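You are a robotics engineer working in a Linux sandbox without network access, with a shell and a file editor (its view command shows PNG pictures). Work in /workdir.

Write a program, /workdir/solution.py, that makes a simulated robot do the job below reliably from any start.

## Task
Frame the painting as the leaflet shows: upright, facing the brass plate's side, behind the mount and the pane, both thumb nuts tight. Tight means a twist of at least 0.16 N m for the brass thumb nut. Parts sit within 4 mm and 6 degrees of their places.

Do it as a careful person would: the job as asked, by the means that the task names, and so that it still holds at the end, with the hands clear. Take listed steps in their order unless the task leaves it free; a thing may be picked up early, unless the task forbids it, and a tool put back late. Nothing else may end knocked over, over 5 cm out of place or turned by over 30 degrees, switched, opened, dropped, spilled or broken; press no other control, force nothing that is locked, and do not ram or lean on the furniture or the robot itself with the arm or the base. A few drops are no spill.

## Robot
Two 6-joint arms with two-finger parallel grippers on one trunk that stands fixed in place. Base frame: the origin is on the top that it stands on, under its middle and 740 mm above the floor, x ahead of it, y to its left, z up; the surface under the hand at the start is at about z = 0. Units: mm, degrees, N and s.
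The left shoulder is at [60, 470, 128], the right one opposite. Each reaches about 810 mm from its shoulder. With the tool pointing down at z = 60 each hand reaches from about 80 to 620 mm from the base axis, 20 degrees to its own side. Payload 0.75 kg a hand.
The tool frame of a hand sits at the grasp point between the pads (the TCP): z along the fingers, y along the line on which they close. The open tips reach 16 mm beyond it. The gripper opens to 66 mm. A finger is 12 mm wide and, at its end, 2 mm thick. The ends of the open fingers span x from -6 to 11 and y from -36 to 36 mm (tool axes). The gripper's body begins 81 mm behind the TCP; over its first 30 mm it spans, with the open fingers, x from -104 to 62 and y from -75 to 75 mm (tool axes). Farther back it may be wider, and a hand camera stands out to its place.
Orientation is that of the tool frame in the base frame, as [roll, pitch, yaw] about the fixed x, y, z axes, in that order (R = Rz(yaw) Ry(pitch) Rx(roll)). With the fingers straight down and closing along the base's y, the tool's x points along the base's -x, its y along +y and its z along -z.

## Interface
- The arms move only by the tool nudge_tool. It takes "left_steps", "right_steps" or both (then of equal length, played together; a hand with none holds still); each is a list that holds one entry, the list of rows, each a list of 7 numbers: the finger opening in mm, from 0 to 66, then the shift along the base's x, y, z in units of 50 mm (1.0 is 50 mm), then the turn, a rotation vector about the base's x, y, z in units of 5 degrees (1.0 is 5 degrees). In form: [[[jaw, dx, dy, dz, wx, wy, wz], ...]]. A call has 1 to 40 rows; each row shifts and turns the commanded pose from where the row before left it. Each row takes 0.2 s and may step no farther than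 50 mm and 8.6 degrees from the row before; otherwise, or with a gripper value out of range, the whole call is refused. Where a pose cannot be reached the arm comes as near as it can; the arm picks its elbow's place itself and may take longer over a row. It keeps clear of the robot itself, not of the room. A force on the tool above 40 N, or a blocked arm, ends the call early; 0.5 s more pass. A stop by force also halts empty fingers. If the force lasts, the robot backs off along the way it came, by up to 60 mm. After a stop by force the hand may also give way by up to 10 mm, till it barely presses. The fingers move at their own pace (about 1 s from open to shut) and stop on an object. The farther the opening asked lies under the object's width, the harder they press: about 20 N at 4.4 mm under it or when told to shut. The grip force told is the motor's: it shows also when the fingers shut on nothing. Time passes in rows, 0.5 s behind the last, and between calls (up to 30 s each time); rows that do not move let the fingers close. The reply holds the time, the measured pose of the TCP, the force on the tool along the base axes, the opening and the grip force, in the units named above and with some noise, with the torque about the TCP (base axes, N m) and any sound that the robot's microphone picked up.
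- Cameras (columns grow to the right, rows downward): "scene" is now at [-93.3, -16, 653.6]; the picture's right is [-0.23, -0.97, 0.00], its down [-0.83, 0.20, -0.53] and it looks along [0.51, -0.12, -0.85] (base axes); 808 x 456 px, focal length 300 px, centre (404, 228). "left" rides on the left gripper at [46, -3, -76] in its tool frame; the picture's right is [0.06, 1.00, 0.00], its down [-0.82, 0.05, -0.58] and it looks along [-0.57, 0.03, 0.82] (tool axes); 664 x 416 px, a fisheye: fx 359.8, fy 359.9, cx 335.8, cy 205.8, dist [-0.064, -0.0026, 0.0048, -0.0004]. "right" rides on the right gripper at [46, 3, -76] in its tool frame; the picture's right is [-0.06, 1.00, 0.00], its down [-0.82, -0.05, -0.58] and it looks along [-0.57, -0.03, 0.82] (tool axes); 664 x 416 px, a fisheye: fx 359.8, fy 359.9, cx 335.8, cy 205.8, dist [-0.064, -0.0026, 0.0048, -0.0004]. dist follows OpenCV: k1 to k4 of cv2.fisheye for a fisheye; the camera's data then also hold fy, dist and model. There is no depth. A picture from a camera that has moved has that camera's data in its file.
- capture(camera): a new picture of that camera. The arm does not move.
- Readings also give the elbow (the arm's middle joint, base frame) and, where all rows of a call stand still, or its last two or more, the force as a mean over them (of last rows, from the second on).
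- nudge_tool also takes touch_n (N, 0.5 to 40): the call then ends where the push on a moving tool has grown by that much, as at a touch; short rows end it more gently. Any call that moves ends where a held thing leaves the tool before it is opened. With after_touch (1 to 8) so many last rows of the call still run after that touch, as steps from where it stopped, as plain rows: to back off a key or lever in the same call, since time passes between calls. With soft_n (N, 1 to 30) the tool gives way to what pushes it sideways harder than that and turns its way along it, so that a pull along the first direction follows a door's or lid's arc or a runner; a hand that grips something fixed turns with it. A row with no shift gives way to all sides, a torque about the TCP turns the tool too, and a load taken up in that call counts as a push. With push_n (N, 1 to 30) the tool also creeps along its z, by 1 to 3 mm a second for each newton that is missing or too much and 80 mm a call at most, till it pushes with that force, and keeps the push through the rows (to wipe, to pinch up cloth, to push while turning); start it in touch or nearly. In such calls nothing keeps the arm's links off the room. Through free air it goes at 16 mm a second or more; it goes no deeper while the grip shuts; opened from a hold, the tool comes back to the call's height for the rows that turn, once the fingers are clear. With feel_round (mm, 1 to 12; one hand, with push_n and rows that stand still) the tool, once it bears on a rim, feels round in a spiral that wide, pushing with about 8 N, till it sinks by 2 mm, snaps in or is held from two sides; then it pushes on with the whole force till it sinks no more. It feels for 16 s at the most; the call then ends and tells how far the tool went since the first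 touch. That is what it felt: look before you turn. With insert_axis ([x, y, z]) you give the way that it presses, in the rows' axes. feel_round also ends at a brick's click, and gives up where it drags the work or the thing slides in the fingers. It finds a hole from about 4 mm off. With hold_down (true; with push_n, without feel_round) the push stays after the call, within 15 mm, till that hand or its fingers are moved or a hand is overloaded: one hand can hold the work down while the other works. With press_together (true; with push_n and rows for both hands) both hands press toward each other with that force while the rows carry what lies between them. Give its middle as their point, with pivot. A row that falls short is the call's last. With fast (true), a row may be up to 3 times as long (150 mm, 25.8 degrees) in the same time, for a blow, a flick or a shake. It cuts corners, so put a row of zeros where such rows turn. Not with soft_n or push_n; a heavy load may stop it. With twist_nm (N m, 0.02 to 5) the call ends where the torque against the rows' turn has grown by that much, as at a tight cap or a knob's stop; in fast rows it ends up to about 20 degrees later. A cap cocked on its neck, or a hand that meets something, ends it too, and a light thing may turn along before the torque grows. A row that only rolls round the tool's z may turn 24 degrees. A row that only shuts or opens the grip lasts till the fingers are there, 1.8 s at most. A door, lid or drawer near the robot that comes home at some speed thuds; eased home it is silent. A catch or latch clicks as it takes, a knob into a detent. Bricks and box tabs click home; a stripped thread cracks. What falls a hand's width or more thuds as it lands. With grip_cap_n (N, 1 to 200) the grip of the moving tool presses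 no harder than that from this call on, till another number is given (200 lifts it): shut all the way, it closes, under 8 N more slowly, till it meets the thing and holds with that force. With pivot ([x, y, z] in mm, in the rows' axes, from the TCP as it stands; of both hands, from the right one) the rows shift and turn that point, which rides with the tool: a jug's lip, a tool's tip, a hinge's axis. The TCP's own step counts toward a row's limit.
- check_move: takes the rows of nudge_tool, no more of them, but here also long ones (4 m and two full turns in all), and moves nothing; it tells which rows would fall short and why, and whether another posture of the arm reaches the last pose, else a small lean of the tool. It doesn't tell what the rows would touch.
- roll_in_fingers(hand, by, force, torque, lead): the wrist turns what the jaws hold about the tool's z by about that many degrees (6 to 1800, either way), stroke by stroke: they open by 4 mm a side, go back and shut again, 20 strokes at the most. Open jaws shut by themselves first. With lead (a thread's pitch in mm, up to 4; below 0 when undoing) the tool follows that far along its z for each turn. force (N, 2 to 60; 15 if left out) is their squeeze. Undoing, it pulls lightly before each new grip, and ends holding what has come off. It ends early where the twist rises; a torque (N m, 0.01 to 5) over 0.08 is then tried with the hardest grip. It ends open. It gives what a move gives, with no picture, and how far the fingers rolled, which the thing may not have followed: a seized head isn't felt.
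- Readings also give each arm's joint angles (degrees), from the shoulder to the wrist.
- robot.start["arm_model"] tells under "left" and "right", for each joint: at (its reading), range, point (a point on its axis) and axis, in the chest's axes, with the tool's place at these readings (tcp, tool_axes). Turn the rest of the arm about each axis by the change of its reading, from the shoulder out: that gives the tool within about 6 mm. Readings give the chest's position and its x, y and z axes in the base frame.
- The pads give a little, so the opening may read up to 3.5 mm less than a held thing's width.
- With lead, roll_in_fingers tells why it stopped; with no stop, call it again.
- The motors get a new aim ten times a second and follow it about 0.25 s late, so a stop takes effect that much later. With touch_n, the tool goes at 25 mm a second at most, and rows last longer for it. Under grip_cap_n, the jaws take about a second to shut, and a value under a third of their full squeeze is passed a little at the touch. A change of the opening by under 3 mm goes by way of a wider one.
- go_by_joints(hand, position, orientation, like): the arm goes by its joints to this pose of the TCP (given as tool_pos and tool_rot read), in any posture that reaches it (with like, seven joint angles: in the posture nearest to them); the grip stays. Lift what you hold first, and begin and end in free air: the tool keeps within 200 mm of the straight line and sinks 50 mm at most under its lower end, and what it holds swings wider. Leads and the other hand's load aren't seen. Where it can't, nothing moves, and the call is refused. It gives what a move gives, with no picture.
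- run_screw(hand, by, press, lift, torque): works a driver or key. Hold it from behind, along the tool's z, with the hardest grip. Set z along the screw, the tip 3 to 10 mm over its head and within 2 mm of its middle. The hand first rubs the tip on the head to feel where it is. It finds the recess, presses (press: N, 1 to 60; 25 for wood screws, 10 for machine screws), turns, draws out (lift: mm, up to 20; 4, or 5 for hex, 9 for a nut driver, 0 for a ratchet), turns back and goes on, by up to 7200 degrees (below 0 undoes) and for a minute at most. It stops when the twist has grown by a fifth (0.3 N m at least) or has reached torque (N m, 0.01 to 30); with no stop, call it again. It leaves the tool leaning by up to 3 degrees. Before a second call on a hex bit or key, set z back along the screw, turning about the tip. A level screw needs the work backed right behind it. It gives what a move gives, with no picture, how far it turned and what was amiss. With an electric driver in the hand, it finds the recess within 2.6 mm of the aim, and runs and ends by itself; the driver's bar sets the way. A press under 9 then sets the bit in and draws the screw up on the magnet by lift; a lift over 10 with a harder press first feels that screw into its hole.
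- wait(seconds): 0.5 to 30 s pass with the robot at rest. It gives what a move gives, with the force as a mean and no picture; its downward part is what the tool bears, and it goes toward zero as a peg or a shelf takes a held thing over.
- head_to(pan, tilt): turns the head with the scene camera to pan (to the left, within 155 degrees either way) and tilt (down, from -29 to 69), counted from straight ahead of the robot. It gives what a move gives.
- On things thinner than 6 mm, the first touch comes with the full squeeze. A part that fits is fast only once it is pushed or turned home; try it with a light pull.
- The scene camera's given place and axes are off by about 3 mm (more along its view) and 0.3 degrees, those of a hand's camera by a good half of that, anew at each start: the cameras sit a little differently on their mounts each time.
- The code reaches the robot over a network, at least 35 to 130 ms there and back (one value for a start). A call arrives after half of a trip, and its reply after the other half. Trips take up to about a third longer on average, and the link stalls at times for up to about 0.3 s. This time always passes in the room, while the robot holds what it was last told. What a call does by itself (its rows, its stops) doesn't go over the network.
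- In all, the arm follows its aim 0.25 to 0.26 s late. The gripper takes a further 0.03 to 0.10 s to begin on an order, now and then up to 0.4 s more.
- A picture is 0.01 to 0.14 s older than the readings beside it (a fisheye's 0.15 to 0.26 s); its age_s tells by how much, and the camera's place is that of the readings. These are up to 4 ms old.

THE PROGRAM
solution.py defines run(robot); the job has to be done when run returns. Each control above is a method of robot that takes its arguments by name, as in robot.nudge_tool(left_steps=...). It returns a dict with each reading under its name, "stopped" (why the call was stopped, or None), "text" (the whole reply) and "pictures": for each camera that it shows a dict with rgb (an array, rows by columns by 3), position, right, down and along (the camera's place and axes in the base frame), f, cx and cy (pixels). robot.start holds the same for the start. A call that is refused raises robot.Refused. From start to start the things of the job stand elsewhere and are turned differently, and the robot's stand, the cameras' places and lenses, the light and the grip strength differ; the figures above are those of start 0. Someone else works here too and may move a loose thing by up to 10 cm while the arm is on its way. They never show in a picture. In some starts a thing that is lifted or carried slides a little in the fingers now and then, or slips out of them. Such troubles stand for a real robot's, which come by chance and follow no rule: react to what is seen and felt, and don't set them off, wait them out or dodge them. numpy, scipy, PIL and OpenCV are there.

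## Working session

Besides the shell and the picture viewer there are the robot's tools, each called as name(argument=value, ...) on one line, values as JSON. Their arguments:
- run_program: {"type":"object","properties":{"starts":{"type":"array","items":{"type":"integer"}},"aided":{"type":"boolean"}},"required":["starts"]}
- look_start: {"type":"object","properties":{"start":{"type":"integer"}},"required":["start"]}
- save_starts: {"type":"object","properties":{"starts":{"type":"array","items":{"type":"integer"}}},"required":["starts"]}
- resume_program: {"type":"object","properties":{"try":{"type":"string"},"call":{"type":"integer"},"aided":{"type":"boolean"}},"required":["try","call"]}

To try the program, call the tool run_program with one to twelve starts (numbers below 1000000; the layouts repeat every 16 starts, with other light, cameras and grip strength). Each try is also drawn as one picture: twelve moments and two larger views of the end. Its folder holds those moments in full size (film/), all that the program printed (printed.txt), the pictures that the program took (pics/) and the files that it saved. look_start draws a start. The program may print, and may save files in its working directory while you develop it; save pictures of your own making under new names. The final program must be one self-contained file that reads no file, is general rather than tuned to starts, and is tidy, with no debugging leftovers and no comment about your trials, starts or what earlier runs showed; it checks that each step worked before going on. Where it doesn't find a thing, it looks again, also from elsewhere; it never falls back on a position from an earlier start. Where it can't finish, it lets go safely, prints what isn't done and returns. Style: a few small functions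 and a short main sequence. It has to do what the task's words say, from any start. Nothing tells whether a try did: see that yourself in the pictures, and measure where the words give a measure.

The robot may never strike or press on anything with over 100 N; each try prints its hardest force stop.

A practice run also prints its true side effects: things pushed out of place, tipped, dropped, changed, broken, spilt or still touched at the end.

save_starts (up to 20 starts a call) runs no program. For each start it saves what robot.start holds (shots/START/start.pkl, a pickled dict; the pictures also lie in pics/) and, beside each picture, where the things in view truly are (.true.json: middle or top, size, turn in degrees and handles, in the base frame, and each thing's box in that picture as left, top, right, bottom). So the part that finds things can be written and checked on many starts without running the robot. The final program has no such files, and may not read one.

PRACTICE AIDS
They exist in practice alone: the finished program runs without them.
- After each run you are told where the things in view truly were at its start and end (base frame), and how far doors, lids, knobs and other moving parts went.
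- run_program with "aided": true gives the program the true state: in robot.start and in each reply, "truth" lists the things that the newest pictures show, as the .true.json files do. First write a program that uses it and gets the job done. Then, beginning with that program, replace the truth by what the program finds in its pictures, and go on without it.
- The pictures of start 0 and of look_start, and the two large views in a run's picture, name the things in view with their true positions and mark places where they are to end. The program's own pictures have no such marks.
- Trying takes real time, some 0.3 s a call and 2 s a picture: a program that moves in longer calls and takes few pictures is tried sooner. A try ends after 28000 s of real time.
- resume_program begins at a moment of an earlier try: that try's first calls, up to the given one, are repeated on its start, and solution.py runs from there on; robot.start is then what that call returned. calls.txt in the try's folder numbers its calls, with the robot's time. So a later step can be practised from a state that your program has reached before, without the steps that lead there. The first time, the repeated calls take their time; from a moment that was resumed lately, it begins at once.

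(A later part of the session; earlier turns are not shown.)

```bash
cd /workdir && cat src/a_shapes.py src/b_vision.py
```

```text
"""Assemble the box frame: sides, painting, mount, pane, top rail and two thumb nuts.

Models of the parts are fitted to the edges in the pictures. One Kalman filter holds the poses
of all things together with the errors of the arms and cameras. Lengths are mm, angles degrees.
"""
from functools import cached_property
from itertools import product
from math import acos, atan2, cos, degrees, hypot, radians, sin

import cv2
import numpy as np
from scipy.linalg import block_diag
from scipy.spatial.transform import Rotation
from scipy.special import expit

norm = np.linalg.norm


class Trouble(Exception):
    """A step did not work out; it may be tried again."""


# ---------------------------------------------------------------- poses (4 x 4 matrices)

def shift(x=0.0, y=0.0, z=0.0):
    T = np.eye(4)
    T[:3, 3] = x, y, z
    return T


def turn(axis, angle):
    i, j = {"x": (1, 2), "y": (2, 0), "z": (0, 1)}[axis]
    T = np.eye(4)
    T[i, i] = T[j, j] = cos(radians(angle))
    T[j, i] = sin(radians(angle))
    T[i, j] = -T[j, i]
    return T


def inverse(T):
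    U = np.eye(4)
    U[:3, :3] = T[:3, :3].T
    U[:3, 3] = -T[:3, 3] @ T[:3, :3]
    return U


def apply(T, points):
    return np.asarray(points, float) @ T[:3, :3].T + T[:3, 3]


def twist(x):
    """The pose for a shift and a rotation vector."""
    T = shift(*x[:3])
    T[:3, :3] = cv2.Rodrigues(np.radians(np.asarray(x[3:], float)))[0]
    return T


def untwist(T):
    return np.r_[T[:3, 3], Rotation.from_matrix(T[:3, :3]).as_rotvec(degrees=True)]


def lean(T):
    """The angle between a pose's z axis and the vertical."""
    return degrees(acos(min(1.0, abs(T[2, 2]))))


def grid(*axes):
    return np.array(list(product(*axes)), float)


DOWN = turn("y", 180)


class Boxes:
    """A set of posed boxes, given as (pose, [(low corner, high corner), ...]) pairs."""

    def __init__(self, groups):
        items = [(T, np.array(box, float)) for T, boxes in groups for box in boxes]
        self.poses = np.array([T @ shift(*box.mean(0)) for T, box in items]).reshape(-1, 4, 4)
        self.half = np.array([abs(box[1] - box[0]) / 2 for _, box in items]).reshape(-1, 1, 3)

    def local(self, points):
        return (points - self.poses[:, None, :3, 3]) @ self.poses[:, :3, :3]

    def distance(self, points):
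        gap = np.maximum(abs(self.local(points)) - self.half, 0)
        return np.sqrt((gap * gap).sum(-1).min(initial=1e6))

    def hide(self, points, eye, margin):
        """Which of the points the boxes, grown by the margin, hide from the eye."""
        start = self.local(points)
        way = self.local(eye[None]) - start + 1e-9
        a, b = (-self.half - margin - start) / way, (self.half + margin - start) / way
        near, far = np.minimum(a, b).max(-1), np.maximum(a, b).min(-1)
        return ((near < far) & (far > 0) & (near < 1)).any(0)

    def lowest(self):
        return (self.poses[:, 2, 3] - (abs(self.poses[:, 2, :3]) * self.half[:, 0]).sum(1)).min()

    def corners(self):
        signs = grid((-1, 1), (-1, 1), (-1, 1))
        return [apply(T, signs * half) for T, half in zip(self.poses, self.half)]


def skin(boxes, step):
    """Points on the faces of the boxes, at most a step apart."""
    found = []
    for low, high in boxes:
        points = grid(*(np.linspace(a, b, int(np.ceil(abs(b - a) / step)) + 1) for a, b in zip(low, high)))
        found.append(points[(np.isclose(points, low) | np.isclose(points, high)).any(1)])
    return np.vstack(found)


# ---------------------------------------------------------------- the parts
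# Each origin is at the part's foot. The frame's x runs from its brass plate to its back.

ROD_Y, ROD_TOP, SILL = 86.5, 166.0, 34.0
SIDE_HEIGHT, SHEET_HEIGHT, RAIL_HEIGHT, LIP = 104.0, 102.0, 21.0, 5.0
GROOVE_PITCH, SLOT_PITCH, SLOT_FLOOR = 9.4, 55.0, 14.0
PAD = np.array([3.5, 0, 9])  # the middle of the finger pads, in tool axes


class Shape:
    """What is known of a part: its bulk, its edges, its colours and where it can be gripped."""

    def __init__(self, boxes=(), hull=None, dark=True):
        self.boxes = list(boxes)
        self.hull = hull or self.boxes
        self.dark = dark
        self.edges = np.zeros((0, 4, 3))
        self.bars = np.zeros((0, 7))
        self.dome = None
        self.tints = []
        self.grips = []
        self.tips = np.zeros((1, 3))

    def line(self, a, b, count, face=(0, 0, 0), other_face=(0, 0, 0)):
        """An edge from a to b; the face vectors lead from it across the faces that meet there."""
        a, b = np.array(a, float), np.array(b, float)
        along = (b - a) / norm(b - a)
        new = [(a + t * (b - a), along, face, other_face) for t in np.arange(1, count + 1) / (count + 1)]
        self.edges = np.vstack([self.edges, new])

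    def outline(self, low, high, counts):
        """The twelve edges of a box."""
        box = np.array([low, high], float)
        for axis, i, j in product(range(3), (0, 1), (0, 1)):
            u, v = (axis + 1) % 3, (axis + 2) % 3
            ends, faces = box.copy(), np.zeros((2, 3))
            ends[:, u], ends[:, v] = box[i, u], box[j, v]
            faces[0, u], faces[1, v] = box[1 - i, u] - box[i, u], box[1 - j, v] - box[j, v]
            if counts[axis]:
                self.line(*ends, counts[axis], *faces)

    def hole(self, centre, radius, count):
        for angle in np.arange(count) * 360 / count:
            out, along = turn("z", angle)[:3, :2].T
            self.edges = np.vstack([self.edges, [(centre + radius * out, along, -radius * out, -radius * out)]])

    def bar(self, a, b, radius, count):
        along = np.subtract(b, a) / norm(np.subtract(b, a))
        self.bars = np.vstack([self.bars, [[*p, *along, radius] for p in np.linspace(a, b, count)]])

    def grip(self, point, width, opening, headings, tilts, cost=0.0, pad=PAD):
        for heading, tilt in product(headings, tilts):
            pose = shift(*point) @ turn("z", heading) @ turn("y", -tilt) @ DOWN @ shift(*-pad)
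            self.grips.append(Grip(pose, width, opening, cost + (tilt / 35) ** 2))

    def samples(self, eye, pixel):
        """The edge points as seen from the eye: place, direction and the two face vectors."""
        found = [self.edges]
        if len(self.bars):
            at, along = self.bars[:, :3], self.bars[:, 3:6]
            across = np.cross(along, at - eye)
            across *= np.maximum(self.bars[:, 6:], 1.1 * pixel) / norm(across, axis=1, keepdims=True)
            found += [np.stack([at + s * across, along, -2 * s * across, -2 * s * across], 1) for s in (1, -1)]
        if self.dome is not None:
            sight = self.dome.mean(0) - eye
            sight /= norm(sight)
            u, v = np.linalg.svd(sight[None])[2][1:]
            angles = np.arange(36) * np.pi / 18
            out = np.outer(np.cos(angles), u) + np.outer(np.sin(angles), v)
            rays = self.dome - eye
            at = self.dome[(rays @ out.T / (rays @ sight)[:, None]).argmax(0)]
            found.append(np.stack([at, np.cross(sight, out), -10 * out, -10 * out], 1))
        return np.vstack(found)

    @cached_property
    def skin(self):
        return skin(self.hull, 14)


class Grip:
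    """A pose of the tool in a part's frame, with the part's width there and the opening to come with."""

    def __init__(self, pose, width, opening, cost):
        self.pose, self.width, self.opening, self.cost = pose, width, opening, cost


TILTS = (0, 10, -10, 20, -20, 28, -28, 36, -36)


def plinth_shape():
    slate = (-42.9, -118, 0), (42.9, 118, 20)
    rods = [((-1.8, y - 1.8, SILL), (1.8, y + 1.8, ROD_TOP)) for y in (ROD_Y, -ROD_Y)]
    lips = [((s * 20, -99, SILL), (s * 22, 99, 38.8)) for s in (1, -1)]
    shape = Shape([slate, ((-22, -99, 20), (22, 99, SILL))] + lips + rods,
                  [slate, ((-22, -99, 20), (22, 99, 39))] + rods)
    shape.outline(*slate, (10, 20, 2))
    for s in (1, -1):
        shape.line((s * 22, -99, 20), (s * 22, 99, 20), 16, (s * 21, 0, 0), (0, 0, 19))
        shape.line((s * 22, -99, 38.8), (s * 22, 99, 38.8), 16)
        shape.line((-18, s * 99, 20), (18, s * 99, 20), 5, (0, s * 19, 0), (0, 0, 14))
        shape.line((-18, s * 99, SILL), (18, s * 99, SILL), 5)
        shape.bar((0, s * ROD_Y, 42), (0, s * ROD_Y, 162), 2.55, 14)
    shape.tints = [("slate", grid((-38, 0, 38), (-112, 112), [20])), ("slate", grid([-35], (-70, 0, 70), [20])),
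                   ("walnut", grid((-15, 15), (-93, -50, 0, 50, 93), [35])), ("brass", grid([-43], (-15, 0, 15), [10]))]
    shape.dark = False
    return shape


def side_shape():
    top = SIDE_HEIGHT
    ribs = [(-17, -11.6), (-7.2, -2.2), (2.2, 7.2), (11.6, 17)]
    shape = Shape([((-8.5, -17, 0), (8.5, 17, top))] + [((-16.5, a, 0), (-8.5, b, top - 3)) for a, b in ribs]
                  + [((-16.5, s * 14, 0), (-8.5, s * 17, top)) for s in (1, -1)],
                  [((-16.5, -17, 0), (8.5, 17, top))])
    for z, along in ((0, (0, 0, top)), (top, (0, 0, -top))):
        shape.line((8.5, -17, z), (8.5, 17, z), 9, (-17, 0, 0), along)
        shape.hole(np.array([0, 0, z]), 3.9, 10)
        for s in (1, -1):
            shape.line((-16.5, s * 17, z), (8.5, s * 17, z), 7, (0, -s * 34, 0), along)
            shape.line((-16.5, s * 14, z), (-16.5, s * 17, z), 1, (25, 0, 0), along)
            shape.line((-16.5, s * 3.7, z), (-16.5, s * 5.7, z), 1, (25, 0, 0), along)
        for y in (-GROOVE_PITCH, 0, GROOVE_PITCH):
            shape.line((-8.5, y - 2, z), (-8.5, y + 2, z), 1, (17, 0, 0), along)
    for s in (1, -1):
        shape.line((8.5, s * 17, 0), (8.5, s * 17, top), 12, (-25, 0, 0), (0, -s * 34, 0))
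        shape.line((-16.5, s * 17, 0), (-16.5, s * 17, top), 12, (25, 0, 0), (0, -s * 34, 0))
        for y, rib in ((2.2, 5), (7.2, -5), (11.6, 5.4)):
            shape.line((-16.5, s * y, 0), (-16.5, s * y, top), 4, (0, s * rib, 0), (0, -s * rib, 0))
    shape.tints = [("walnut", grid((-14, -4, 6), (-14, 0, 14), (3, 27, 52, 77, 101)))]
    shape.grip((-3, 0, top - 19), 34, 58, (0, 180), TILTS)
    shape.grip((-4, 0, top - 19), 25, 50, (90, 270), (0, 15, -15), cost=4)
    return shape


def sheet_shape(kind):
    top = SHEET_HEIGHT
    plate = (-1.5, -76, 0), (1.5, 76, top)
    shape = Shape([plate] if kind == "painting" else [], [plate], dark=False)
    if kind == "pane":
        for z in (1, top - 1):
            shape.bar((0, -72, z), (0, 72, z), 1.5, 13)
        for y in (-75, 75):
            shape.bar((0, y, 5), (0, y, top - 5), 1.5, 9)
        shape.tints = [("glass", grid([0], np.linspace(-72, 72, 9), [top - 1]))]
    else:
        shape.outline(*plate, (1, 18, 13))
    if kind == "mount":
        shape.outline((-1.5, -55, 18), (1.5, 55, top - 18), (0, 9, 6))
        shape.boxes = [((-1.5, s * 55, 0), (1.5, s * 76, top)) for s in (1, -1)]
        shape.boxes += [((-1.5, -76, z), (1.5, 76, z + 18)) for z in (0, top - 18)]
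        shape.tints = [("cream", np.vstack([grid([0], (-70, -35, 0, 35, 70), [94]), grid([0], (-68, 68), (50, 72))]))]
    if kind == "painting":
        shape.tints = [("brass", grid([-1.5], (-70, -35, 0, 35, 70), [36]))]
    shape.grip((0, 0, top - 10), 3, 24, (90, 270), TILTS)
    shape.tips = grid([0], (-73, 73), [0])
    return shape


def rail_shape():
    top = RAIL_HEIGHT
    lips = [((s * 20, -99, 0), (s * 22, 99, LIP + 1)) for s in (1, -1)]
    shape = Shape([((-22, -99, LIP), (22, 99, top))] + lips, [((-22, -99, 0), (22, 99, top))])
    for s in (1, -1):
        shape.hole(np.array([0, s * ROD_Y, top]), 3.5, 8)
        shape.line((s * 22, -99, top), (s * 22, 99, top), 24, (-s * 44, 0, 0), (0, 0, -top))
        shape.line((s * 22, -99, 0), (s * 22, 99, 0), 18, (-s * 44, 0, 0), (0, 0, top))
        shape.line((-22, s * 99, top), (22, s * 99, top), 9, (0, -s * 99, 0), (0, 0, LIP - top))
        shape.line((-18, s * 99, LIP), (18, s * 99, LIP), 6, (0, -s * 99, 0), (0, 0, top - LIP))
        for t in (1, -1):
            shape.line((s * 22, t * 99, 0), (s * 22, t * 99, top), 3, (-s * 44, 0, 0), (0, -t * 99, 0))
    shape.tints = [("walnut", grid((-19, 0, 19), np.linspace(-96, 96, 7), (3, 19)))]
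    shape.grip((0, 0, 12.5), 44, 66, (90, 270), TILTS)
    shape.tips = grid([0], (-ROD_Y, ROD_Y), [LIP])
    return shape


def nut_shape():
    shape = Shape([((-8, -8, 0), (8, 8, 17))], [((-12, -12, 0), (12, 12, 21))], dark=False)
    profile = [(11, 0), (12, 1)] + [(12 * cos(a), 14 + 7 * sin(a)) for a in np.linspace(0, np.pi / 2, 10)]
    shape.dome = np.array([(r * cos(a), r * sin(a), z) for r, z in profile for a in np.arange(48) * np.pi / 24])
    shape.tints = [("brass", np.vstack([grid((-6, 6), (-6, 6), (5, 13)), grid([0], (-8, 8), [9])]))]
    shape.grip((0, 0, 10.5), 24, 48, range(0, 360, 30), [0], pad=PAD * (0, 0, 1))
    return shape


def block_shape():
    box = (-75, -50, 0), (75, 50, 30)
    shape = Shape([box], dark=False)
    shape.outline(*box, (12, 10, 2))
    return shape


def leaflet_shape():
    def on_page(heights, ys):
        return grid(heights, ys) @ np.array([(143, 0, 265), (0, 1, 0)])

    shape = Shape([], [((18 * k, -210, 0), (193, 210, 33 * (k + 1))) for k in range(8)], dark=False)
    shape.skin = on_page(np.linspace(0, 1, 11), range(-210, 211, 30))
    corners = on_page((0.003, 1), (-210, 210))
    for a, b in ((0, 1), (1, 3), (3, 2), (2, 0)):
        shape.line(corners[a], corners[b], 20)
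    shape.tints = [("walnut", on_page((0.13, 0.19), range(-140, -50, 20))),
                   ("paper", on_page((0.03, 0.3, 0.6, 0.9), (-204, 204))), ("paper", on_page([0.97], (-100, 0)))]
    return shape


def finger_outline(opening, side):
    """A finger's outline as its hand's camera sees it, in tool axes."""
    points = [(24, 62, -36), (24, 17, -33), (17.6, 21.8, -29.4), (8.4, 2.7, 16), (9.2, 0.1, 16.6), (-1.4, 0, 16.3),
              (-15.5, 3.9, -22.9), (-24.6, 6.4, -47.6), (-33, 8.5, -72), (-10, 62, -72)]
    return (np.array(points) + (0, opening / 2, 0)) * (1, side, 1)


def fingers_shape(opening):
    shape = Shape(dark=False)
    for side, (k, count) in product((1, -1), ((2, 14), (4, 5), (5, 10), (6, 8))):
        shape.line(*finger_outline(opening, side)[k:k + 2], count)
    return shape


def joined(parts):
    """One shape out of (pose, shape) pairs."""
    whole = Shape(dark=False)
    for T, shape in parts:
        offset = T[:3, 3]
        whole.boxes += [np.array(box) + offset for box in shape.boxes]
        whole.edges = np.vstack([whole.edges, shape.edges + np.vstack([offset, np.zeros((3, 3))])])
        whole.bars = np.vstack([whole.bars, shape.bars + np.r_[offset, np.zeros(4)]])
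        whole.tints += [(tint, points + offset) for tint, points in shape.tints]
    return whole


# ---------------------------------------------------------------- pictures

class View:
    """One picture with its lens, and the camera that took it."""

    def __init__(self, picture, camera):
        self.camera = camera
        self.focal = np.array([picture["f"], picture.get("fy", picture["f"])])
        self.centre = np.array([picture["cx"], picture["cy"]])
< truncated lines 355-382 >
...ye = self.camera.eye()
        rays = rays @ eye[:3, :3].T
        return eye[:3, 3] + rays * (height - eye[2, 3]) / np.minimum(rays[:, 2:], -1e-3)

    def pixels(self, points):
        return self.project(apply(inverse(self.camera.eye()), points))

    def read(self, layer, pixels):
        u = np.clip(np.rint(pixels), 0, self.size - 1).astype(int)
        return layer[u[..., 1], u[..., 0]]

    def cover(self, outline):
        """Leave out what lies behind an outline given in the camera's axes."""
        dense = np.vstack([np.linspace(a, b, 6) for a, b in zip(outline, np.roll(outline, -1, 0))])
        polygon = [np.rint(self.project(dense)).astype(np.int32)]
        cv2.fillPoly(self.free, polygon, 0)
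        cv2.polylines(self.free, polygon, True, 0, 7)

    @cached_property
    def slopes(self):
        """The colour gradients at three scales, coarse to fine."""
        levels = []
        for blur in (3.0, 1.7, 0.8):
            smooth = cv2.GaussianBlur(np.log(self.image + 25), (0, 0), blur) * hypot(blur, 1) / 8
            levels.append(np.dstack([cv2.Sobel(smooth, -1, 1, 0), cv2.Sobel(smooth, -1, 0, 1)]))
        return levels

    @cached_property
    def tints(self):
        """For each material, how well each pixel's colour fits it, judged against the table's colour."""
        pixels = grid(range(0, self.size[0], 6), range(0, self.size[1], 6))
        x, y, _ = self.on_plane(pixels, 0).T
        bench = (x > 0) & (x < 550) & (abs(y) < 520) & (self.read(self.free, pixels) > 0)
        colours = self.read(self.image, pixels[bench] if bench.sum() > 50 else pixels)
        warmth = colours[:, 0] * 1.5 - colours[:, 2]
        table = np.median(colours[warmth >= np.median(warmth)], 0)
        red, light, blue = np.moveaxis(np.log((self.image + 4) / (table + 4)), -1, 0)
        red, yellow = red - light, light - blue
        grey = expit((-yellow - 0.1) / 0.025)
        return {"walnut": expit((red - 0.06) / 0.025) * expit((-light - 0.3) / 0.08) * expit((0.42 - yellow) / 0.06),
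                "brass": expit((yellow - 0.3) / 0.07) * expit((light + 2) / 0.1),
                "slate": grey * expit((-light - 0.4) / 0.06) * expit((light + 1.4) / 0.1),
                "paper": grey * expit((light + 0.6) / 0.08),
                "cream": expit((-yellow - 0.04) / 0.015) * expit((light + 0.8) / 0.08),
                "glass": expit((0.6 * yellow - red - 0.04) / 0.012) * expit((-red - 0.02) / 0.012)
                * expit((light + 0.9) / 0.08),
                "table": (abs(red) < 0.06) & (abs(yellow) < 0.09) & (light > -0.9)}

    def nearest_edges(self, pixels, normals, darker, spread):
        """For each point, how far along its normal the likeliest edge lies, and how strong it is."""
        reach = np.ceil(2.5 * spread + 1.5)
        steps = np.arange(-reach, reach + 0.1, 0.5)
        sideways = normals[:, None, None, ::-1] * (1, -1) * np.array([-1.3, 0, 1.3])[:, None, None]
        where = pixels[:, None, None] + normals[:, None, None] * steps[:, None] + sideways
        strips = cv2.remap(self.image, where.reshape(len(pixels), -1, 2).astype(np.float32), None,
                           cv2.INTER_CUBIC, borderMode=cv2.BORDER_REPLICATE).reshape(len(pixels), 3, -1, 3).mean(1)
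        slope = strips[:, 2:] - strips[:, :-2]
        size = norm(slope, axis=-1)
        middle = size[:, 1:-1]
        strength = middle / (middle + 3 + 0.035 * strips[:, 2:-2].mean(-1))
        strength = strength * np.where(slope[:, 1:-1].sum(-1) * darker[:, None] > 0, 0.6, 1)
        peaks = (middle > size[:, :-2]) & (middle >= size[:, 2:])
        score = peaks * strength ** 2 * np.exp(-0.5 * (steps[2:-2] / spread) ** 2)
        i, j = np.arange(len(pixels)), score.argmax(1)
        a, b, c = size[i, j], size[i, j + 1], size[i, j + 2]
        offset = steps[j + 2] + 0.25 * np.clip((a - c) / (a - 2 * b + c - 1e-9), -1, 1)
        return offset, strength[i, j] * (score[i, j] > 0.015)


class Fit:
    """A shape's pose in one view, found from a guess (in camera axes) and that guess's covariance."""

    def __init__(self, view, shape, guess, covariance, screens):
        self.view, self.shape, self.guess, self.screens = view, shape, guess, screens
        self.root = np.linalg.cholesky(covariance + 1e-6 * np.eye(6))
        self.bulk = Boxes([(np.eye(4), shape.boxes)])
        self.eye = view.camera.eye()
        self.pose, self.quality, self.count, self.share = guess, 0.0, 0, 0.0
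        self.rows = self.misses = None

    def edges(self, pose):
        """The visible edge points: pixels, normals, their darker side and their motion with the pose."""
        view, eye = self.view, inverse(pose)[:3, 3]
        samples = self.shape.samples(eye, norm(eye) / view.focal[0])
        at, along, face, other_face = np.moveaxis(samples[~self.bulk.hide(samples[:, 0], eye, -0.2)], 1, 0)
        pixels = view.project(apply(pose, at))

        def motion(way):
            return (view.project(apply(pose, at + 0.02 * way)) - pixels) / 0.02

        normals = motion(along)[:, ::-1] * (-1, 1)
        normals /= norm(normals, axis=1, keepdims=True) + 1e-9
        a, b = (motion(face) * normals).sum(1), (motion(other_face) * normals).sum(1)
        distinct = (a * b >= 0) | (np.minimum(abs(a), abs(b)) > 3)
        keep = distinct & (view.read(view.free, pixels) > 0)
        keep &= ~self.screens.hide(apply(self.eye @ pose, at), self.eye[:3, 3], 0.5)
        darker = np.sign(a) * (a * b > 0) * self.shape.dark
        ways = list(np.eye(3)) + [np.cross(np.radians(axis), at) for axis in np.eye(3)]
        flow = np.stack([motion(way) for way in ways], -1)
        return pixels[keep], normals[keep], darker[keep], flow[keep], keep.sum() / max(distinct.sum(), 1)

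    def candidates(self, draws):
        """Poses worth refining, from a random search that narrows from coarse to fine."""
        pixels, normals, darker, flow, _ = self.edges(self.guess)
        if len(pixels) < 8:
            return []
        every = slice(None, None, 1 + len(pixels) // 110)
        pixels, normals, darker, flow = pixels[every], normals[every], darker[every], flow[every] @ self.root
        across = np.einsum("ni,nij->nj", normals, flow)
        _, reach, axes = np.linalg.svd(across / np.sqrt(len(across)), full_matrices=False)
        if reach[0] < 0.8:
            return [self.guess]
        random = np.random.default_rng(0)
        best = np.zeros((1, 6))
        for level, step in ((0 if reach[0] > 4 else 1, 1e3), (1, 3.0), (1, 1.5), (2, 0.8)):
            noise = random.normal(size=(draws, 6)) * np.minimum(step / (reach + 1e-9), 1.2 if step > 9 else 0.4) @ axes
            tries = np.vstack([best, best[random.integers(len(best), size=draws)] + noise])
            slopes = self.view.read(self.view.slopes[level], pixels + np.moveaxis(flow @ tries.T, -1, 0))
            slope = slopes[..., :3] * normals[:, :1] + slopes[..., 3:] * normals[:, 1:]
            size = norm(slope, axis=-1)
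            score = (size / (size + 0.12) * np.where(slope.sum(-1) * darker > 0, 0.5, 1)).mean(1)
            ranked = tries[np.argsort(0.003 * (tries ** 2).sum(1) - score)[:200]]
            best = spaced(ranked, ranked @ axes.T * reach, 1.5, 8)
        return [self.guess] + [self.guess @ twist(self.root @ x) for x in best[:2]]

    def refine(self, pose):
        prior = np.linalg.inv(self.root)
        for spread in (2.2, 1.6, 1.2, 1.0, 1.0):
            pixels, normals, darker, flow, share = self.edges(pose)
            if len(pixels) < 8:
                return
            offsets, strength = self.view.nearest_edges(pixels, normals, darker, spread)
            across = np.einsum("ni,nij->nj", normals, flow)
            drift, misses = prior @ untwist(inverse(self.guess) @ pose), offsets
            for _ in range(3):
                weights = strength / np.hypot(0.5 * spread, misses) / np.sqrt(1 + len(pixels) / 60)
                step = np.linalg.lstsq(np.vstack([across * weights[:, None], prior]),
                                       np.r_[offsets * weights, -drift], rcond=None)[0]
                misses = offsets - across @ step
            pose = pose @ twist(step)
        hits = np.clip(strength / 0.5, 0, 1) ** 2 * np.exp(-0.5 * (misses / 0.7) ** 2)
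        quality = hits.sum() / (len(hits) + 4) - 0.004 * norm(drift) ** 2
        if quality > self.quality:
            self.pose, self.quality, self.count, self.share = pose, quality, len(hits), share
            basis, self.rows = np.linalg.qr(across * weights[:, None])
            self.misses = basis.T @ (misses * weights)

    def solve(self, draws=700):
        for pose in self.candidates(draws):
            self.refine(pose)
        return self


def spaced(items, places, gap, count):
    """The first few items whose places lie at least a gap apart."""
    chosen, left = [], np.arange(len(items))
    while len(left) and len(chosen) < count:
        chosen.append(left[0])
        left = left[norm(places[left] - places[left[0]], axis=1) > gap]
    return items[chosen]


def colour_score(view, shape, pose, open_ground, offsets=np.zeros((1, 3))):
    """How well the colours speak for the shape at the pose moved by each offset, from -1 to 1."""
    total = 0
    for tint, points in shape.tints:
        pixels = view.pixels(apply(pose, points) + offsets[:, None])
        total += ((2 * view.read(view.tints[tint], pixels) - 1) * view.read(open_ground, pixels)).sum(1)
    return total / sum(len(points) for _, points in shape.tints)


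def bare_table(view, taken):
    """The part of the picture that shows the table top and none of the given boxes."""
    table = cv2.morphologyEx(view.tints["table"].astype(np.uint8), cv2.MORPH_OPEN, np.ones((7, 7), np.uint8))
    pixels = np.argwhere(table[::3, ::3])[:, ::-1] * 3
    x, y, _ = view.on_plane(pixels, 0).T
    ground = np.zeros_like(table)
    near = pixels[(x > -200) & (x < 800) & (abs(y) < 700)].astype(np.int32)
    if len(near):
        cv2.fillConvexPoly(ground, cv2.convexHull(near), 1)
    for corners in taken.corners():
        polygon = cv2.convexHull(np.rint(np.clip(view.pixels(corners), -5000, 5000)).astype(np.int32))
        cv2.fillConvexPoly(ground, polygon, 0)
        cv2.polylines(ground, [polygon], True, 0, 2)
    return ground * view.free


def colour_guesses(view, shape, rest, ground, count):
    """The poses on the table at which the colours speak most for the shape, resting as given."""
    tint, points = shape.tints[0]
    anchor = points[len(points) // 2]
    pixels = np.argwhere((view.tints[tint] > 0.5) & (ground > 0))[:, ::-1]
    if not len(pixels):
        return []
    extent = norm(np.ptp(apply(rest, np.vstack([p for _, p in shape.tints]))[:, :2], axis=0))
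    step = np.clip(extent / 50, 2.5, 7)
    spots = np.unique(np.rint(view.on_plane(pixels, apply(rest, anchor)[2]) / step), axis=0) * step
    found = []
    for yaw in np.arange(0, 360, 4 if extent > 100 else 15):
        pose = turn("z", yaw) @ rest
        offsets = (spots - apply(pose, anchor)) * (1, 1, 0)
        scores = colour_score(view, shape, pose, ground, offsets)
        found.append(np.c_[scores, offsets[:, :2], np.full(len(scores), yaw)][scores > -0.2])
    found = np.vstack(found)
    found = found[np.argsort(-found[:, 0])[:4000]]
    heading = np.radians(found[:, 3:]) * (shape.dome is None)
    places = np.c_[found[:, 1:3], np.cos(heading) * extent / 2, np.sin(heading) * extent / 2]
    return [shift(x, y) @ turn("z", yaw) @ rest for _, x, y, yaw in spaced(found, places, 4 * step, count)]


# ---------------------------------------------------------------- what the robot believes

class Belief:
    """A Kalman filter over all small corrections: of the arms, the cameras and the things."""

    def __init__(self):
        self.mean, self.cov = np.zeros(0), np.zeros((0, 0))

    def add(self, sigma):
        part = np.arange(len(self.mean), len(self.mean) + len(sigma))
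        self.mean = np.r_[self.mean, np.zeros(len(sigma))]
        self.cov = block_diag(self.cov, np.diag(np.square(sigma)))
        return part

    def reset(self, part, sigma):
        self.mean[part] = self.cov[part] = self.cov[:, part] = 0
        self.cov[part, part] = np.square(sigma)

    def blur(self, part, covariance):
        self.cov[np.ix_(part, part)] += covariance

    def slope(self, pose, parts):
        """How the result of pose() moves, in its own axes, with each of the named corrections."""
        back, slope = inverse(pose()), np.zeros((6, len(self.mean)))
        for k in np.unique(parts):
            self.mean[k] += 1e-3
            D = back @ pose()
            self.mean[k] -= 1e-3
            slope[:, k] = np.r_[D[:3, 3], np.degrees([D[2, 1], D[0, 2], D[1, 0]])] / 1e-3
        return slope

    def doubt(self, pose, parts):
        slope = self.slope(pose, parts)
        return slope @ self.cov @ slope.T

    def update(self, pose, parts, seen, rows, misses=0.0):
        """Take in that rows times the twist from seen to pose() equals misses, with unit noise."""
        before = self.mean.copy()
        noise = np.eye(len(rows)) + rows @ rows.T * 0.1 ** 2
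        for _ in range(3):
            H = rows @ self.slope(pose, parts)
            gain = np.linalg.solve(H @ self.cov @ H.T + noise, H @ self.cov).T
            news = misses - rows @ untwist(inverse(seen) @ pose()) + H @ (self.mean - before)
            self.mean = before + gain @ news
        kept = np.eye(len(before)) - gain @ H
        self.cov = kept @ self.cov @ kept.T + gain @ noise @ gain.T


class Thing:
    """A part whose pose is known relative to its parent: the table (None), an arm or another thing."""

    def __init__(self, name, shape, belief):
        self.name, self.shape, self.belief = name, shape, belief
        self.part = belief.add(np.ones(6))
        self.parent = self.place = None

    @property
    def known(self):
        return self.place is not None and (not isinstance(self.parent, Thing) or self.parent.known)

    def pose(self):
        local = self.place @ twist(self.belief.mean[self.part])
        return self.parent.pose() @ local if self.parent else local

    def parts(self):
        return np.r_[self.part, self.parent.parts()] if self.parent else self.part

    def put(self, pose, sigma, parent=None, axes=None):
        """Believe it at the pose; the sigmas count along the given axes, by default the base's."""
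        self.parent, self.place = parent, inverse(parent.pose()) @ pose if parent else pose
        self.belief.reset(self.part, np.zeros(6))
        self.belief.blur(self.part, spread(pose, sigma, axes))


def spread(pose, sigma, axes=None):
    """The covariance in a pose's own axes of shifts along, and turns about, other axes."""
    T = inverse(pose) @ (shift(*pose[:3, 3]) if axes is None else axes)
    R = T[:3, :3]
    carry = np.block([[R, np.radians(np.cross(T[:3, 3], R.T).T)], [np.zeros((3, 3)), R]])
    return carry @ np.diag(np.square(sigma)) @ carry.T
```

```bash
cd /workdir && sed -n 1,45p src/b_vision.py; cat src/c_robot.py src/d_world.py
```

```text
# ---------------------------------------------------------------- pictures

class View:
    """One picture with its lens, and the camera that took it."""

    def __init__(self, picture, camera):
        self.camera = camera
        self.focal = np.array([picture["f"], picture.get("fy", picture["f"])])
        self.centre = np.array([picture["cx"], picture["cy"]])
        self.lens = picture["dist"] if picture.get("model") == "fisheye" else None
        self.image = cv2.GaussianBlur(np.asarray(picture["rgb"], np.float32), (0, 0), 0.7)
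        self.size = np.array(self.image.shape[1::-1])
        self.free = np.zeros(self.image.shape[:2], np.uint8)
        self.free[4:-4, 4:-4] = 1

    def bend(self, angle):
        square = angle * angle
        return 1 + square * np.polyval(self.lens[::-1], square)

    def project(self, points):
        """Pixels of points given in the camera's axes."""
        if self.lens is None:
            return points[..., :2] / np.maximum(points[..., 2:], 1) * self.focal + self.centre
        radius = norm(points[..., :2], axis=-1, keepdims=True) + 1e-9
        angle = np.arctan2(radius, points[..., 2:])
        return points[..., :2] * angle * self.bend(np.minimum(angle, 1.5)) / radius * self.focal + self.centre

    def on_plane(self, pixels, height):
        """Where the pixels' rays meet a level plane."""
        flat = (pixels - self.centre) / self.focal
        rays = np.c_[flat, np.ones(len(flat))]
        if self.lens is not None:
            angle = radius = norm(flat, axis=1, keepdims=True) + 1e-9
            for _ in range(8):
                angle = radius / self.bend(angle)
            rays = np.c_[flat / radius * np.sin(angle), np.cos(angle)]
        eye = self.camera.eye()
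        rays = rays @ eye[:3, :3].T
        return eye[:3, 3] + rays * (height - eye[2, 3]) / np.minimum(rays[:, 2:], -1e-3)

    def pixels(self, points):
        return self.project(apply(inverse(self.camera.eye()), points))

    def read(self, layer, pixels):
        u = np.clip(np.rint(pixels), 0, self.size - 1).astype(int)
# ---------------------------------------------------------------- the robot

UPPER_ARM, FOREARM, HAND = np.array([59.55, 0, 300]), 300.0, 199.75
JOINT_LOW, JOINT_HIGH = np.array([-150, -95, 19, -110, 15, -167]), np.array([150, 64, 168, 110, 120, 167])
ARM_FOOT = [((-x, -y, -128), (x, y, top)) for x, y, top in ((105, 50, -108), (50, 105, -108), (78, 78, -108), (55, 55, 20))]
TRUNK = [((-55, -55, 0), (55, 55, 15)), ((-70, -35, 15), (35, 35, 130)), ((-130, -40, 130), (0, 40, 400))]


def links(q):
    """The poses of the upper arm, the forearm and the tool, seen from the shoulder."""
    upper = turn("z", q[0]) @ turn("y", q[1])
    fore = upper @ shift(*UPPER_ARM) @ turn("y", q[2] - 90)
    wrist = fore @ shift(FOREARM) @ turn("x", q[3]) @ turn("y", q[4]) @ turn("x", q[5])
    return upper, fore, wrist @ turn("y", 90) @ shift(z=HAND)


def joints_for(tool):
    """The joint angles for a tool pose seen from the shoulder; beyond its reach the arm is straight."""
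    x, y, z = apply(tool, (0, 0, -HAND))
    out, length = hypot(x, y), norm(UPPER_ARM)
    span = hypot(out, z)
    rise = atan2(z, out) + acos(np.clip((length ** 2 + span ** 2 - FOREARM ** 2) / (2 * length * span), -1, 1))
    waist, shoulder = degrees(atan2(y, x)), degrees(atan2(UPPER_ARM[2], UPPER_ARM[0]) - rise)
    pitch = -degrees(atan2(z - length * sin(rise), out - length * cos(rise)))
    W = turn("y", -pitch) @ turn("z", -waist) @ tool @ turn("y", -90)
    wrist = atan2(W[1, 0], -W[2, 0]), acos(np.clip(W[0, 0], -1, 1)), atan2(W[0, 1], W[0, 2])
    return np.array([waist, shoulder, pitch - shoulder + 90, *np.degrees(wrist)])


def leeway(q):
    """How far the joints are from their limits."""
    return min((q - JOINT_LOW).min(), (JOINT_HIGH - q).min())


def hand_boxes(opening):
    finger = [(-4, 11, 0, 7, 6, 16.5), (-10, 14, 0, 13, -8, 6), (-15, 17, 2, 19, -22, -8),
              (-25, 22, 3, 42, -50, -22), (-35, 15, 5, 42, -81, -50)]
    boxes = [((x0, s * (opening / 2 + y0), z0), (x1, s * (opening / 2 + y1), z1))
             for x0, x1, y0, y1, z0, z1 in finger for s in (1, -1)]
    return boxes + [((-40, -75, -115), (25, 75, -81)), ((-104, -25, -135), (-35, 25, -81)),
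                    ((33, -13, -100), (62, 13, -70)), ((-35, -35, -230), (35, 35, -115))]


class Link:
    """The robot and its latest readings."""

    def __init__(self, robot):
        self.robot, self.reading = robot, robot.start

    def call(self, control, **arguments):
        try:
            reply = getattr(self.robot, control)(**arguments)
        except self.robot.Refused as refusal:
            raise Trouble(f"{control} was refused: {refusal}") from refusal
        if "left_tool_pos" in reply:
            self.reading = reply
        return reply

    def picture(self, camera):
        return self.call("capture", camera=camera)["pictures"][camera]


class Head:
    """The scene camera."""

    def __init__(self, link, belief):
        self.link, self.belief = link, belief
        self.part = belief.add([3, 3, 6, 0.3, 0.3, 0.3])
        self.given = np.eye(4)

    def eye(self):
        return self.given @ twist(self.belief.mean[self.part])

    def eye_parts(self):
        return self.part

    def view(self):
        picture = self.link.picture("scene")
        u, _, v = np.linalg.svd(np.transpose([picture[axis] for axis in ("right", "down", "along")]))
        self.given[:3] = np.c_[u @ v, picture["position"]]
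        return View(picture, self)


class Arm:
    """An arm with its hand camera. Poses are true ones: the readings with their errors taken out."""

    def __init__(self, name, link, belief):
        self.name, self.link, self.belief = name, link, belief
        self.side = 1 if name == "left" else -1
        self.shoulder = shift(60, 470 * self.side, 128)
        self.camera = (shift(46.5, -2.75 * self.side, -76) @ turn("z", -90 - 3.45 * self.side)
                       @ turn("x", 35.1) @ turn("z", 180))
        self.offsets = belief.add([2, 1, 1, 4, 2, 4])
        self.sag = belief.add([0.4, 0.4])
        self.play = belief.add(np.zeros(6))
        self.foot = belief.add([3, 3, 3, 0.5, 0.5, 0.5])
        self.mount = belief.add([1.2, 1.2, 2.5, 0.3, 0.3, 0.3])
        belief.update(self.pose, self.parts(), self.pose(), np.eye(6)[:3] / 8)
        self.command, self.jaw, self.in_step = self.joints(), self.opening(), False
        # how far each joint rests from its command after turning forward (first row) and backward
        self.lag = np.array([[-0.16, 0.2, 0.08, -0.1, -0.1, -0.14], [0.09, 2.1, 0.6, 0.12, 0.15, 0.1]])

    def opening(self):
        return self.link.reading[self.name + "_gripper_width"]

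    def joints(self):
        roll, pitch, yaw = self.link.reading[self.name + "_tool_rot"]
        place = self.link.reading[self.name + "_tool_pos"] - self.shoulder[:3, 3]
        return joints_for(shift(*place) @ turn("z", yaw) @ turn("y", pitch) @ turn("x", roll))

    @staticmethod
    def load(q):
        """The weight on the shoulder and on the elbow, as shares of their usual ones."""
        forearm = sin(radians(q[1] + q[2]))
        return np.array([0.95 * sin(radians(q[1] + 11)) + 0.68 * forearm, forearm])

    def errors(self, q):
        mean = self.belief.mean
        return mean[self.offsets] + mean[self.play] + np.r_[0, mean[self.sag] * self.load(q), 0, 0, 0]

    def root(self):
        return self.shoulder @ twist(self.belief.mean[self.foot])

    def frames(self, q=None):
        q = self.joints() if q is None else q
        return self.root() @ np.array(links(q + self.errors(q)))

    def pose(self, q=None):
        return self.frames(q)[2]

    def parts(self):
        return np.r_[self.offsets, self.sag, self.play, self.foot]

    def eye(self):
        return self.pose() @ self.lens()

    def lens(self):
        return self.camera @ twist(self.belief.mean[self.mount])

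    def eye_parts(self):
        return np.r_[self.parts(), self.mount]

    def solve(self, pose):
        """The joint readings at which the tool has the pose."""
        q = joints_for(inverse(self.root()) @ pose)
        return q - self.errors(q - self.errors(q))

    def bulk(self, q=None, opening=None):
        upper, fore, tool = self.frames(q)
        return [(upper, [((-35, -40, 30), (35, 40, 330)), ((0, -40, 265), (90, 40, 335))]),
                (fore, [((0, -35, -30), (FOREARM, 35, 30))]),
                (tool, hand_boxes(self.opening() if opening is None else opening))]

    def view(self):
        view = View(self.link.picture(self.name), self)
        for side in (1, -1):
            view.cover(apply(inverse(self.lens()), finger_outline(self.opening(), side)))
        return view

    def viewpoint(self, target, distance, tilt, roll, swing=0):
        """A tool pose from which the hand's camera sees the target between the fingers."""
        x, y, _ = target - self.shoulder[:3, 3]
        attitude = turn("z", degrees(atan2(y, x)) + swing) @ turn("y", -tilt) @ DOWN @ turn("z", roll)
        return shift(*target) @ attitude @ shift(*-self.camera[:3, 3] - distance * turn("y", -25)[:3, 2])

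    def lag_scale(self, q):
        return np.r_[1, max(self.load(q)[0], 0.3), 1, 1, 1, 1]

    def rows_to(self, command, stride):
        """Rows that carry the command on along a straight line in joint space."""
        rough = [links(q)[2] for q in np.linspace(self.command, command, 9)]
        steps = np.array([untwist(inverse(a) @ b) for a, b in zip(rough, rough[1:])])
        count = 1 + int(8 * max(norm(steps[:, :3], axis=1).max() / stride, norm(steps[:, 3:], axis=1).max() / 7.5))
        poses = [links(q)[2] for q in np.linspace(self.command, command, count + 1)]
        self.command = command
        return [np.r_[self.jaw, (b - a)[:3, 3] / 50, untwist(b @ inverse(a))[3:] / 5].tolist()
                for a, b in zip(poses, poses[1:])]

    def send(self, rows):
        rows = rows + [[float(self.jaw), 0, 0, 0, 0, 0, 0]] * 2
        for first in range(0, len(rows), 40):
            stopped = self.link.call("nudge_tool", **{self.name + "_steps": [rows[first:first + 40]]})["stopped"]
            if stopped:
                self.lose_step()
                raise Trouble(f"the {self.name} arm was stopped: {stopped}")

    def lose_step(self):
        """The robot has changed the command by itself: go on from the readings."""
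        q = self.joints()
        self.command, self.in_step = q - self.lag.mean(0) * self.lag_scale(q), False

    def regain_step(self):
        """In free air, tell the robot the command outright."""
        if not self.in_step:
            tool = self.shoulder @ links(self.command)[2]
            self.link.call("go_by_joints", hand=self.name, position=tool[:3, 3].tolist(),
                           orientation=Rotation.from_matrix(tool[:3, :3]).as_euler("xyz", degrees=True).tolist())
            self.in_step = True

    def drive(self, way, stride=30, free=True):
        """Go through the joint angles, leading each joint by the lag that its friction causes."""
        rows, last, backward = [], self.joints(), np.full(6, -1)
        for q in way:
            moving = abs(q - last) > 0.02
            backward, last = np.where(moving, q < last, backward), np.where(moving, q, last)
            lead = self.lag[backward, range(6)] * self.lag_scale(q)
            rows += self.rows_to(np.where(moving, q - lead, self.command), stride)
        self.belief.reset(self.play, np.full(6, 0.05))
        self.send(rows)
        q = self.joints()
        for k in np.flatnonzero((backward >= 0) & free):
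            self.lag[backward[k], k] += 0.7 * np.clip((q - last)[k] / self.lag_scale(q)[k], -1, 1)

    def glide(self, pose, stride=6, free=True):
        """Go to the pose along a straight line."""
        start = self.pose()
        step = untwist(inverse(start) @ pose)
        count = 1 + int(max(norm(step[:3]) / stride, norm(step[3:]) / 5))
        way = [self.solve(start @ twist(step * k / count)) for k in range(1, count + 1)]
        if min(map(leeway, way)) < -4.5 or abs(way[-1] - self.joints()).max() > 120:
            raise Trouble(f"the {self.name} arm does not reach")
        self.drive(way, 3 * stride, free)

    def correction(self, pose, points):
        """The move of as few joints as will do to bring points of the tool to their places at the pose."""
        def misses(q):
            tool = self.pose(q)
            gaps = (apply(tool, points) - apply(pose, points)) * (1, 1, 0.45) / np.sqrt(len(points))
            return np.r_[gaps.ravel(), 0.6 * untwist(inverse(pose) @ tool)[3:]]

        q = self.joints()
        miss = misses(q)
        slope = np.transpose([misses(q + 0.1 * unit) - miss for unit in np.eye(6)]) / 0.1
        options = []
        for used in grid(*[(0, 1)] * 6)[1:]:
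            move = used * np.linalg.lstsq(slope * used, -miss, rcond=None)[0]
            options.append((hypot(norm(miss + slope @ move), 0.12 * norm(slope * used)), move))
        return norm(miss), q + min(options, key=lambda option: option[0])[1]

    def settle(self, pose, points, tolerance=0.7):
        for _ in range(8):
            miss, q = self.correction(pose, points)
            if miss < tolerance:
                return
            self.drive([q], 10)

    def set_jaw(self, opening):
        self.jaw = opening
        self.send([[float(opening), 0, 0, 0, 0, 0, 0]])


# ---------------------------------------------------------------- the workplace

ON_TABLE = (20, 20, 0.3, 0.1, 0.1, 15)  # what is known of a thing just found: sigmas of its shift and turn
NUDGED = (1.0, 1.0, 0, 0, 0, 0.5)
GOOD_FIT = 0.4


class World:
    """The robot and the things, and all ways to look at them."""

    def __init__(self, robot):
        self.link, self.belief = Link(robot), Belief()
        self.head = Head(self.link, self.belief)
        self.arms = [Arm(name, self.link, self.belief) for name in ("left", "right")]
        self.things = []
        self.plinth = self.add("plinth", plinth_shape())
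        self.leaflet = self.add("leaflet", leaflet_shape())
        self.block = self.add("block", block_shape())
        self.sheets = [self.add(kind, sheet_shape(kind)) for kind in ("painting", "mount", "pane")]
        self.rail = self.add("top rail", rail_shape())
        self.sides = [self.add("side", side_shape()) for _ in range(2)]
        self.nuts = [self.add("thumb nut", nut_shape()) for _ in range(2)]

    def add(self, name, shape):
        self.things.append(Thing(name, shape, self.belief))
        return self.things[-1]

    def known(self, without=()):
        return [thing for thing in self.things if thing.known and thing not in without]

    def body(self, without=None):
        """The robot's own boxes."""
        fixed = [(np.eye(4), TRUNK)] + [(arm.shoulder, ARM_FOOT) for arm in self.arms]
        return fixed + [group for arm in self.arms if arm is not without for group in arm.bulk()]

    def screens(self, view, without):
        return Boxes([(thing.pose(), thing.shape.boxes) for thing in self.known(without)] + self.body(view.camera))

    def fit(self, view, thing, slack=0):
        """Fit the thing in the view, as near to where it is believed as the belief and the slack demand."""
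        pose, parts = self.in_view(view, thing)
        doubt = self.belief.doubt(pose, parts) + np.diag([0.1] * 3 + [0.02] * 3) + slack
        return Fit(view, thing.shape, pose(), doubt, self.screens(view, [thing])).solve()

    @staticmethod
    def in_view(view, thing):
        return lambda: inverse(view.camera.eye()) @ thing.pose(), np.r_[view.camera.eye_parts(), thing.parts()]

    def accept(self, view, thing, fit):
        self.belief.update(*self.in_view(view, thing), fit.pose, fit.rows, fit.misses)

    def observe(self, view, thing, slack=None):
        """Correct the belief by the thing if the view shows it. It may have moved by the slack."""
        fit = self.fit(view, thing)
        if slack is not None:
            moved = self.fit(view, thing, slack)
            if moved.quality > max(fit.quality + 0.04, GOOD_FIT):
                self.belief.blur(thing.part, slack)
                fit = moved
        if fit.quality > GOOD_FIT:
            self.accept(view, thing, fit)
        return fit.quality > GOOD_FIT

    def look(self, camera, focus, slack=None):
        """Take in a new picture, and tell whether it shows the thing in focus."""
        view = camera.view()
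        for thing in self.known([focus, self.leaflet, self.block] + self.nuts):
            self.observe(view, thing)
        return self.observe(view, focus, slack)

    def search(self, view, thing):
        """Look for the thing all over the table."""
        riders = [other for other in self.things if other.parent is thing]
        shape = thing.shape
        if thing is self.block:
            shape = joined([(np.eye(4), shape)] + [(rider.place, rider.shape) for rider in riders])
        taken = [(other.pose(), other.shape.hull) for other in self.known([thing] + riders)]
        ground = bare_table(view, Boxes(taken + self.body(view.camera)))
        if thing is self.leaflet:
            ground = view.free
        screens, back = self.screens(view, [thing] + riders), inverse(view.camera.eye())
        best, best_score = None, 0.6
        for guess in colour_guesses(view, shape, np.eye(4), ground, 14):
            doubt = spread(guess, (5, 5, 0.5, 0.1, 0.1, 6))
            doubt += self.belief.doubt(lambda: inverse(view.camera.eye()) @ guess, view.camera.eye_parts())
            fit = Fit(view, shape, back @ guess, doubt, screens).solve(400)
            score = fit.quality + 0.5 * colour_score(view, shape, view.camera.eye() @ fit.pose, ground)[0]
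            if fit.quality > 0.25 and score > best_score:
                best, best_score = fit, score
        if best:
            thing.put(level(view.camera.eye() @ best.pose), ON_TABLE)
            self.accept(view, thing, best)
        return best

    def survey(self):
        view = self.head.view()
        for sheet, slot in zip(self.sheets, (-1, 1, 0)):
            sheet.parent, sheet.place = self.block, shift(slot * SLOT_PITCH, 0, SLOT_FLOOR)
            self.belief.reset(sheet.part, (0.6, 2, 0.3, 0.2, 1.5, 0.5))
        for thing in [self.plinth, self.leaflet, self.block, self.rail] + self.sides + self.nuts:
            self.search(view, thing)


def level(pose):
    """The pose set upright on the table."""
    return shift(*pose[:2, 3]) @ turn("z", degrees(atan2(pose[1, 0], pose[0, 0])))
```

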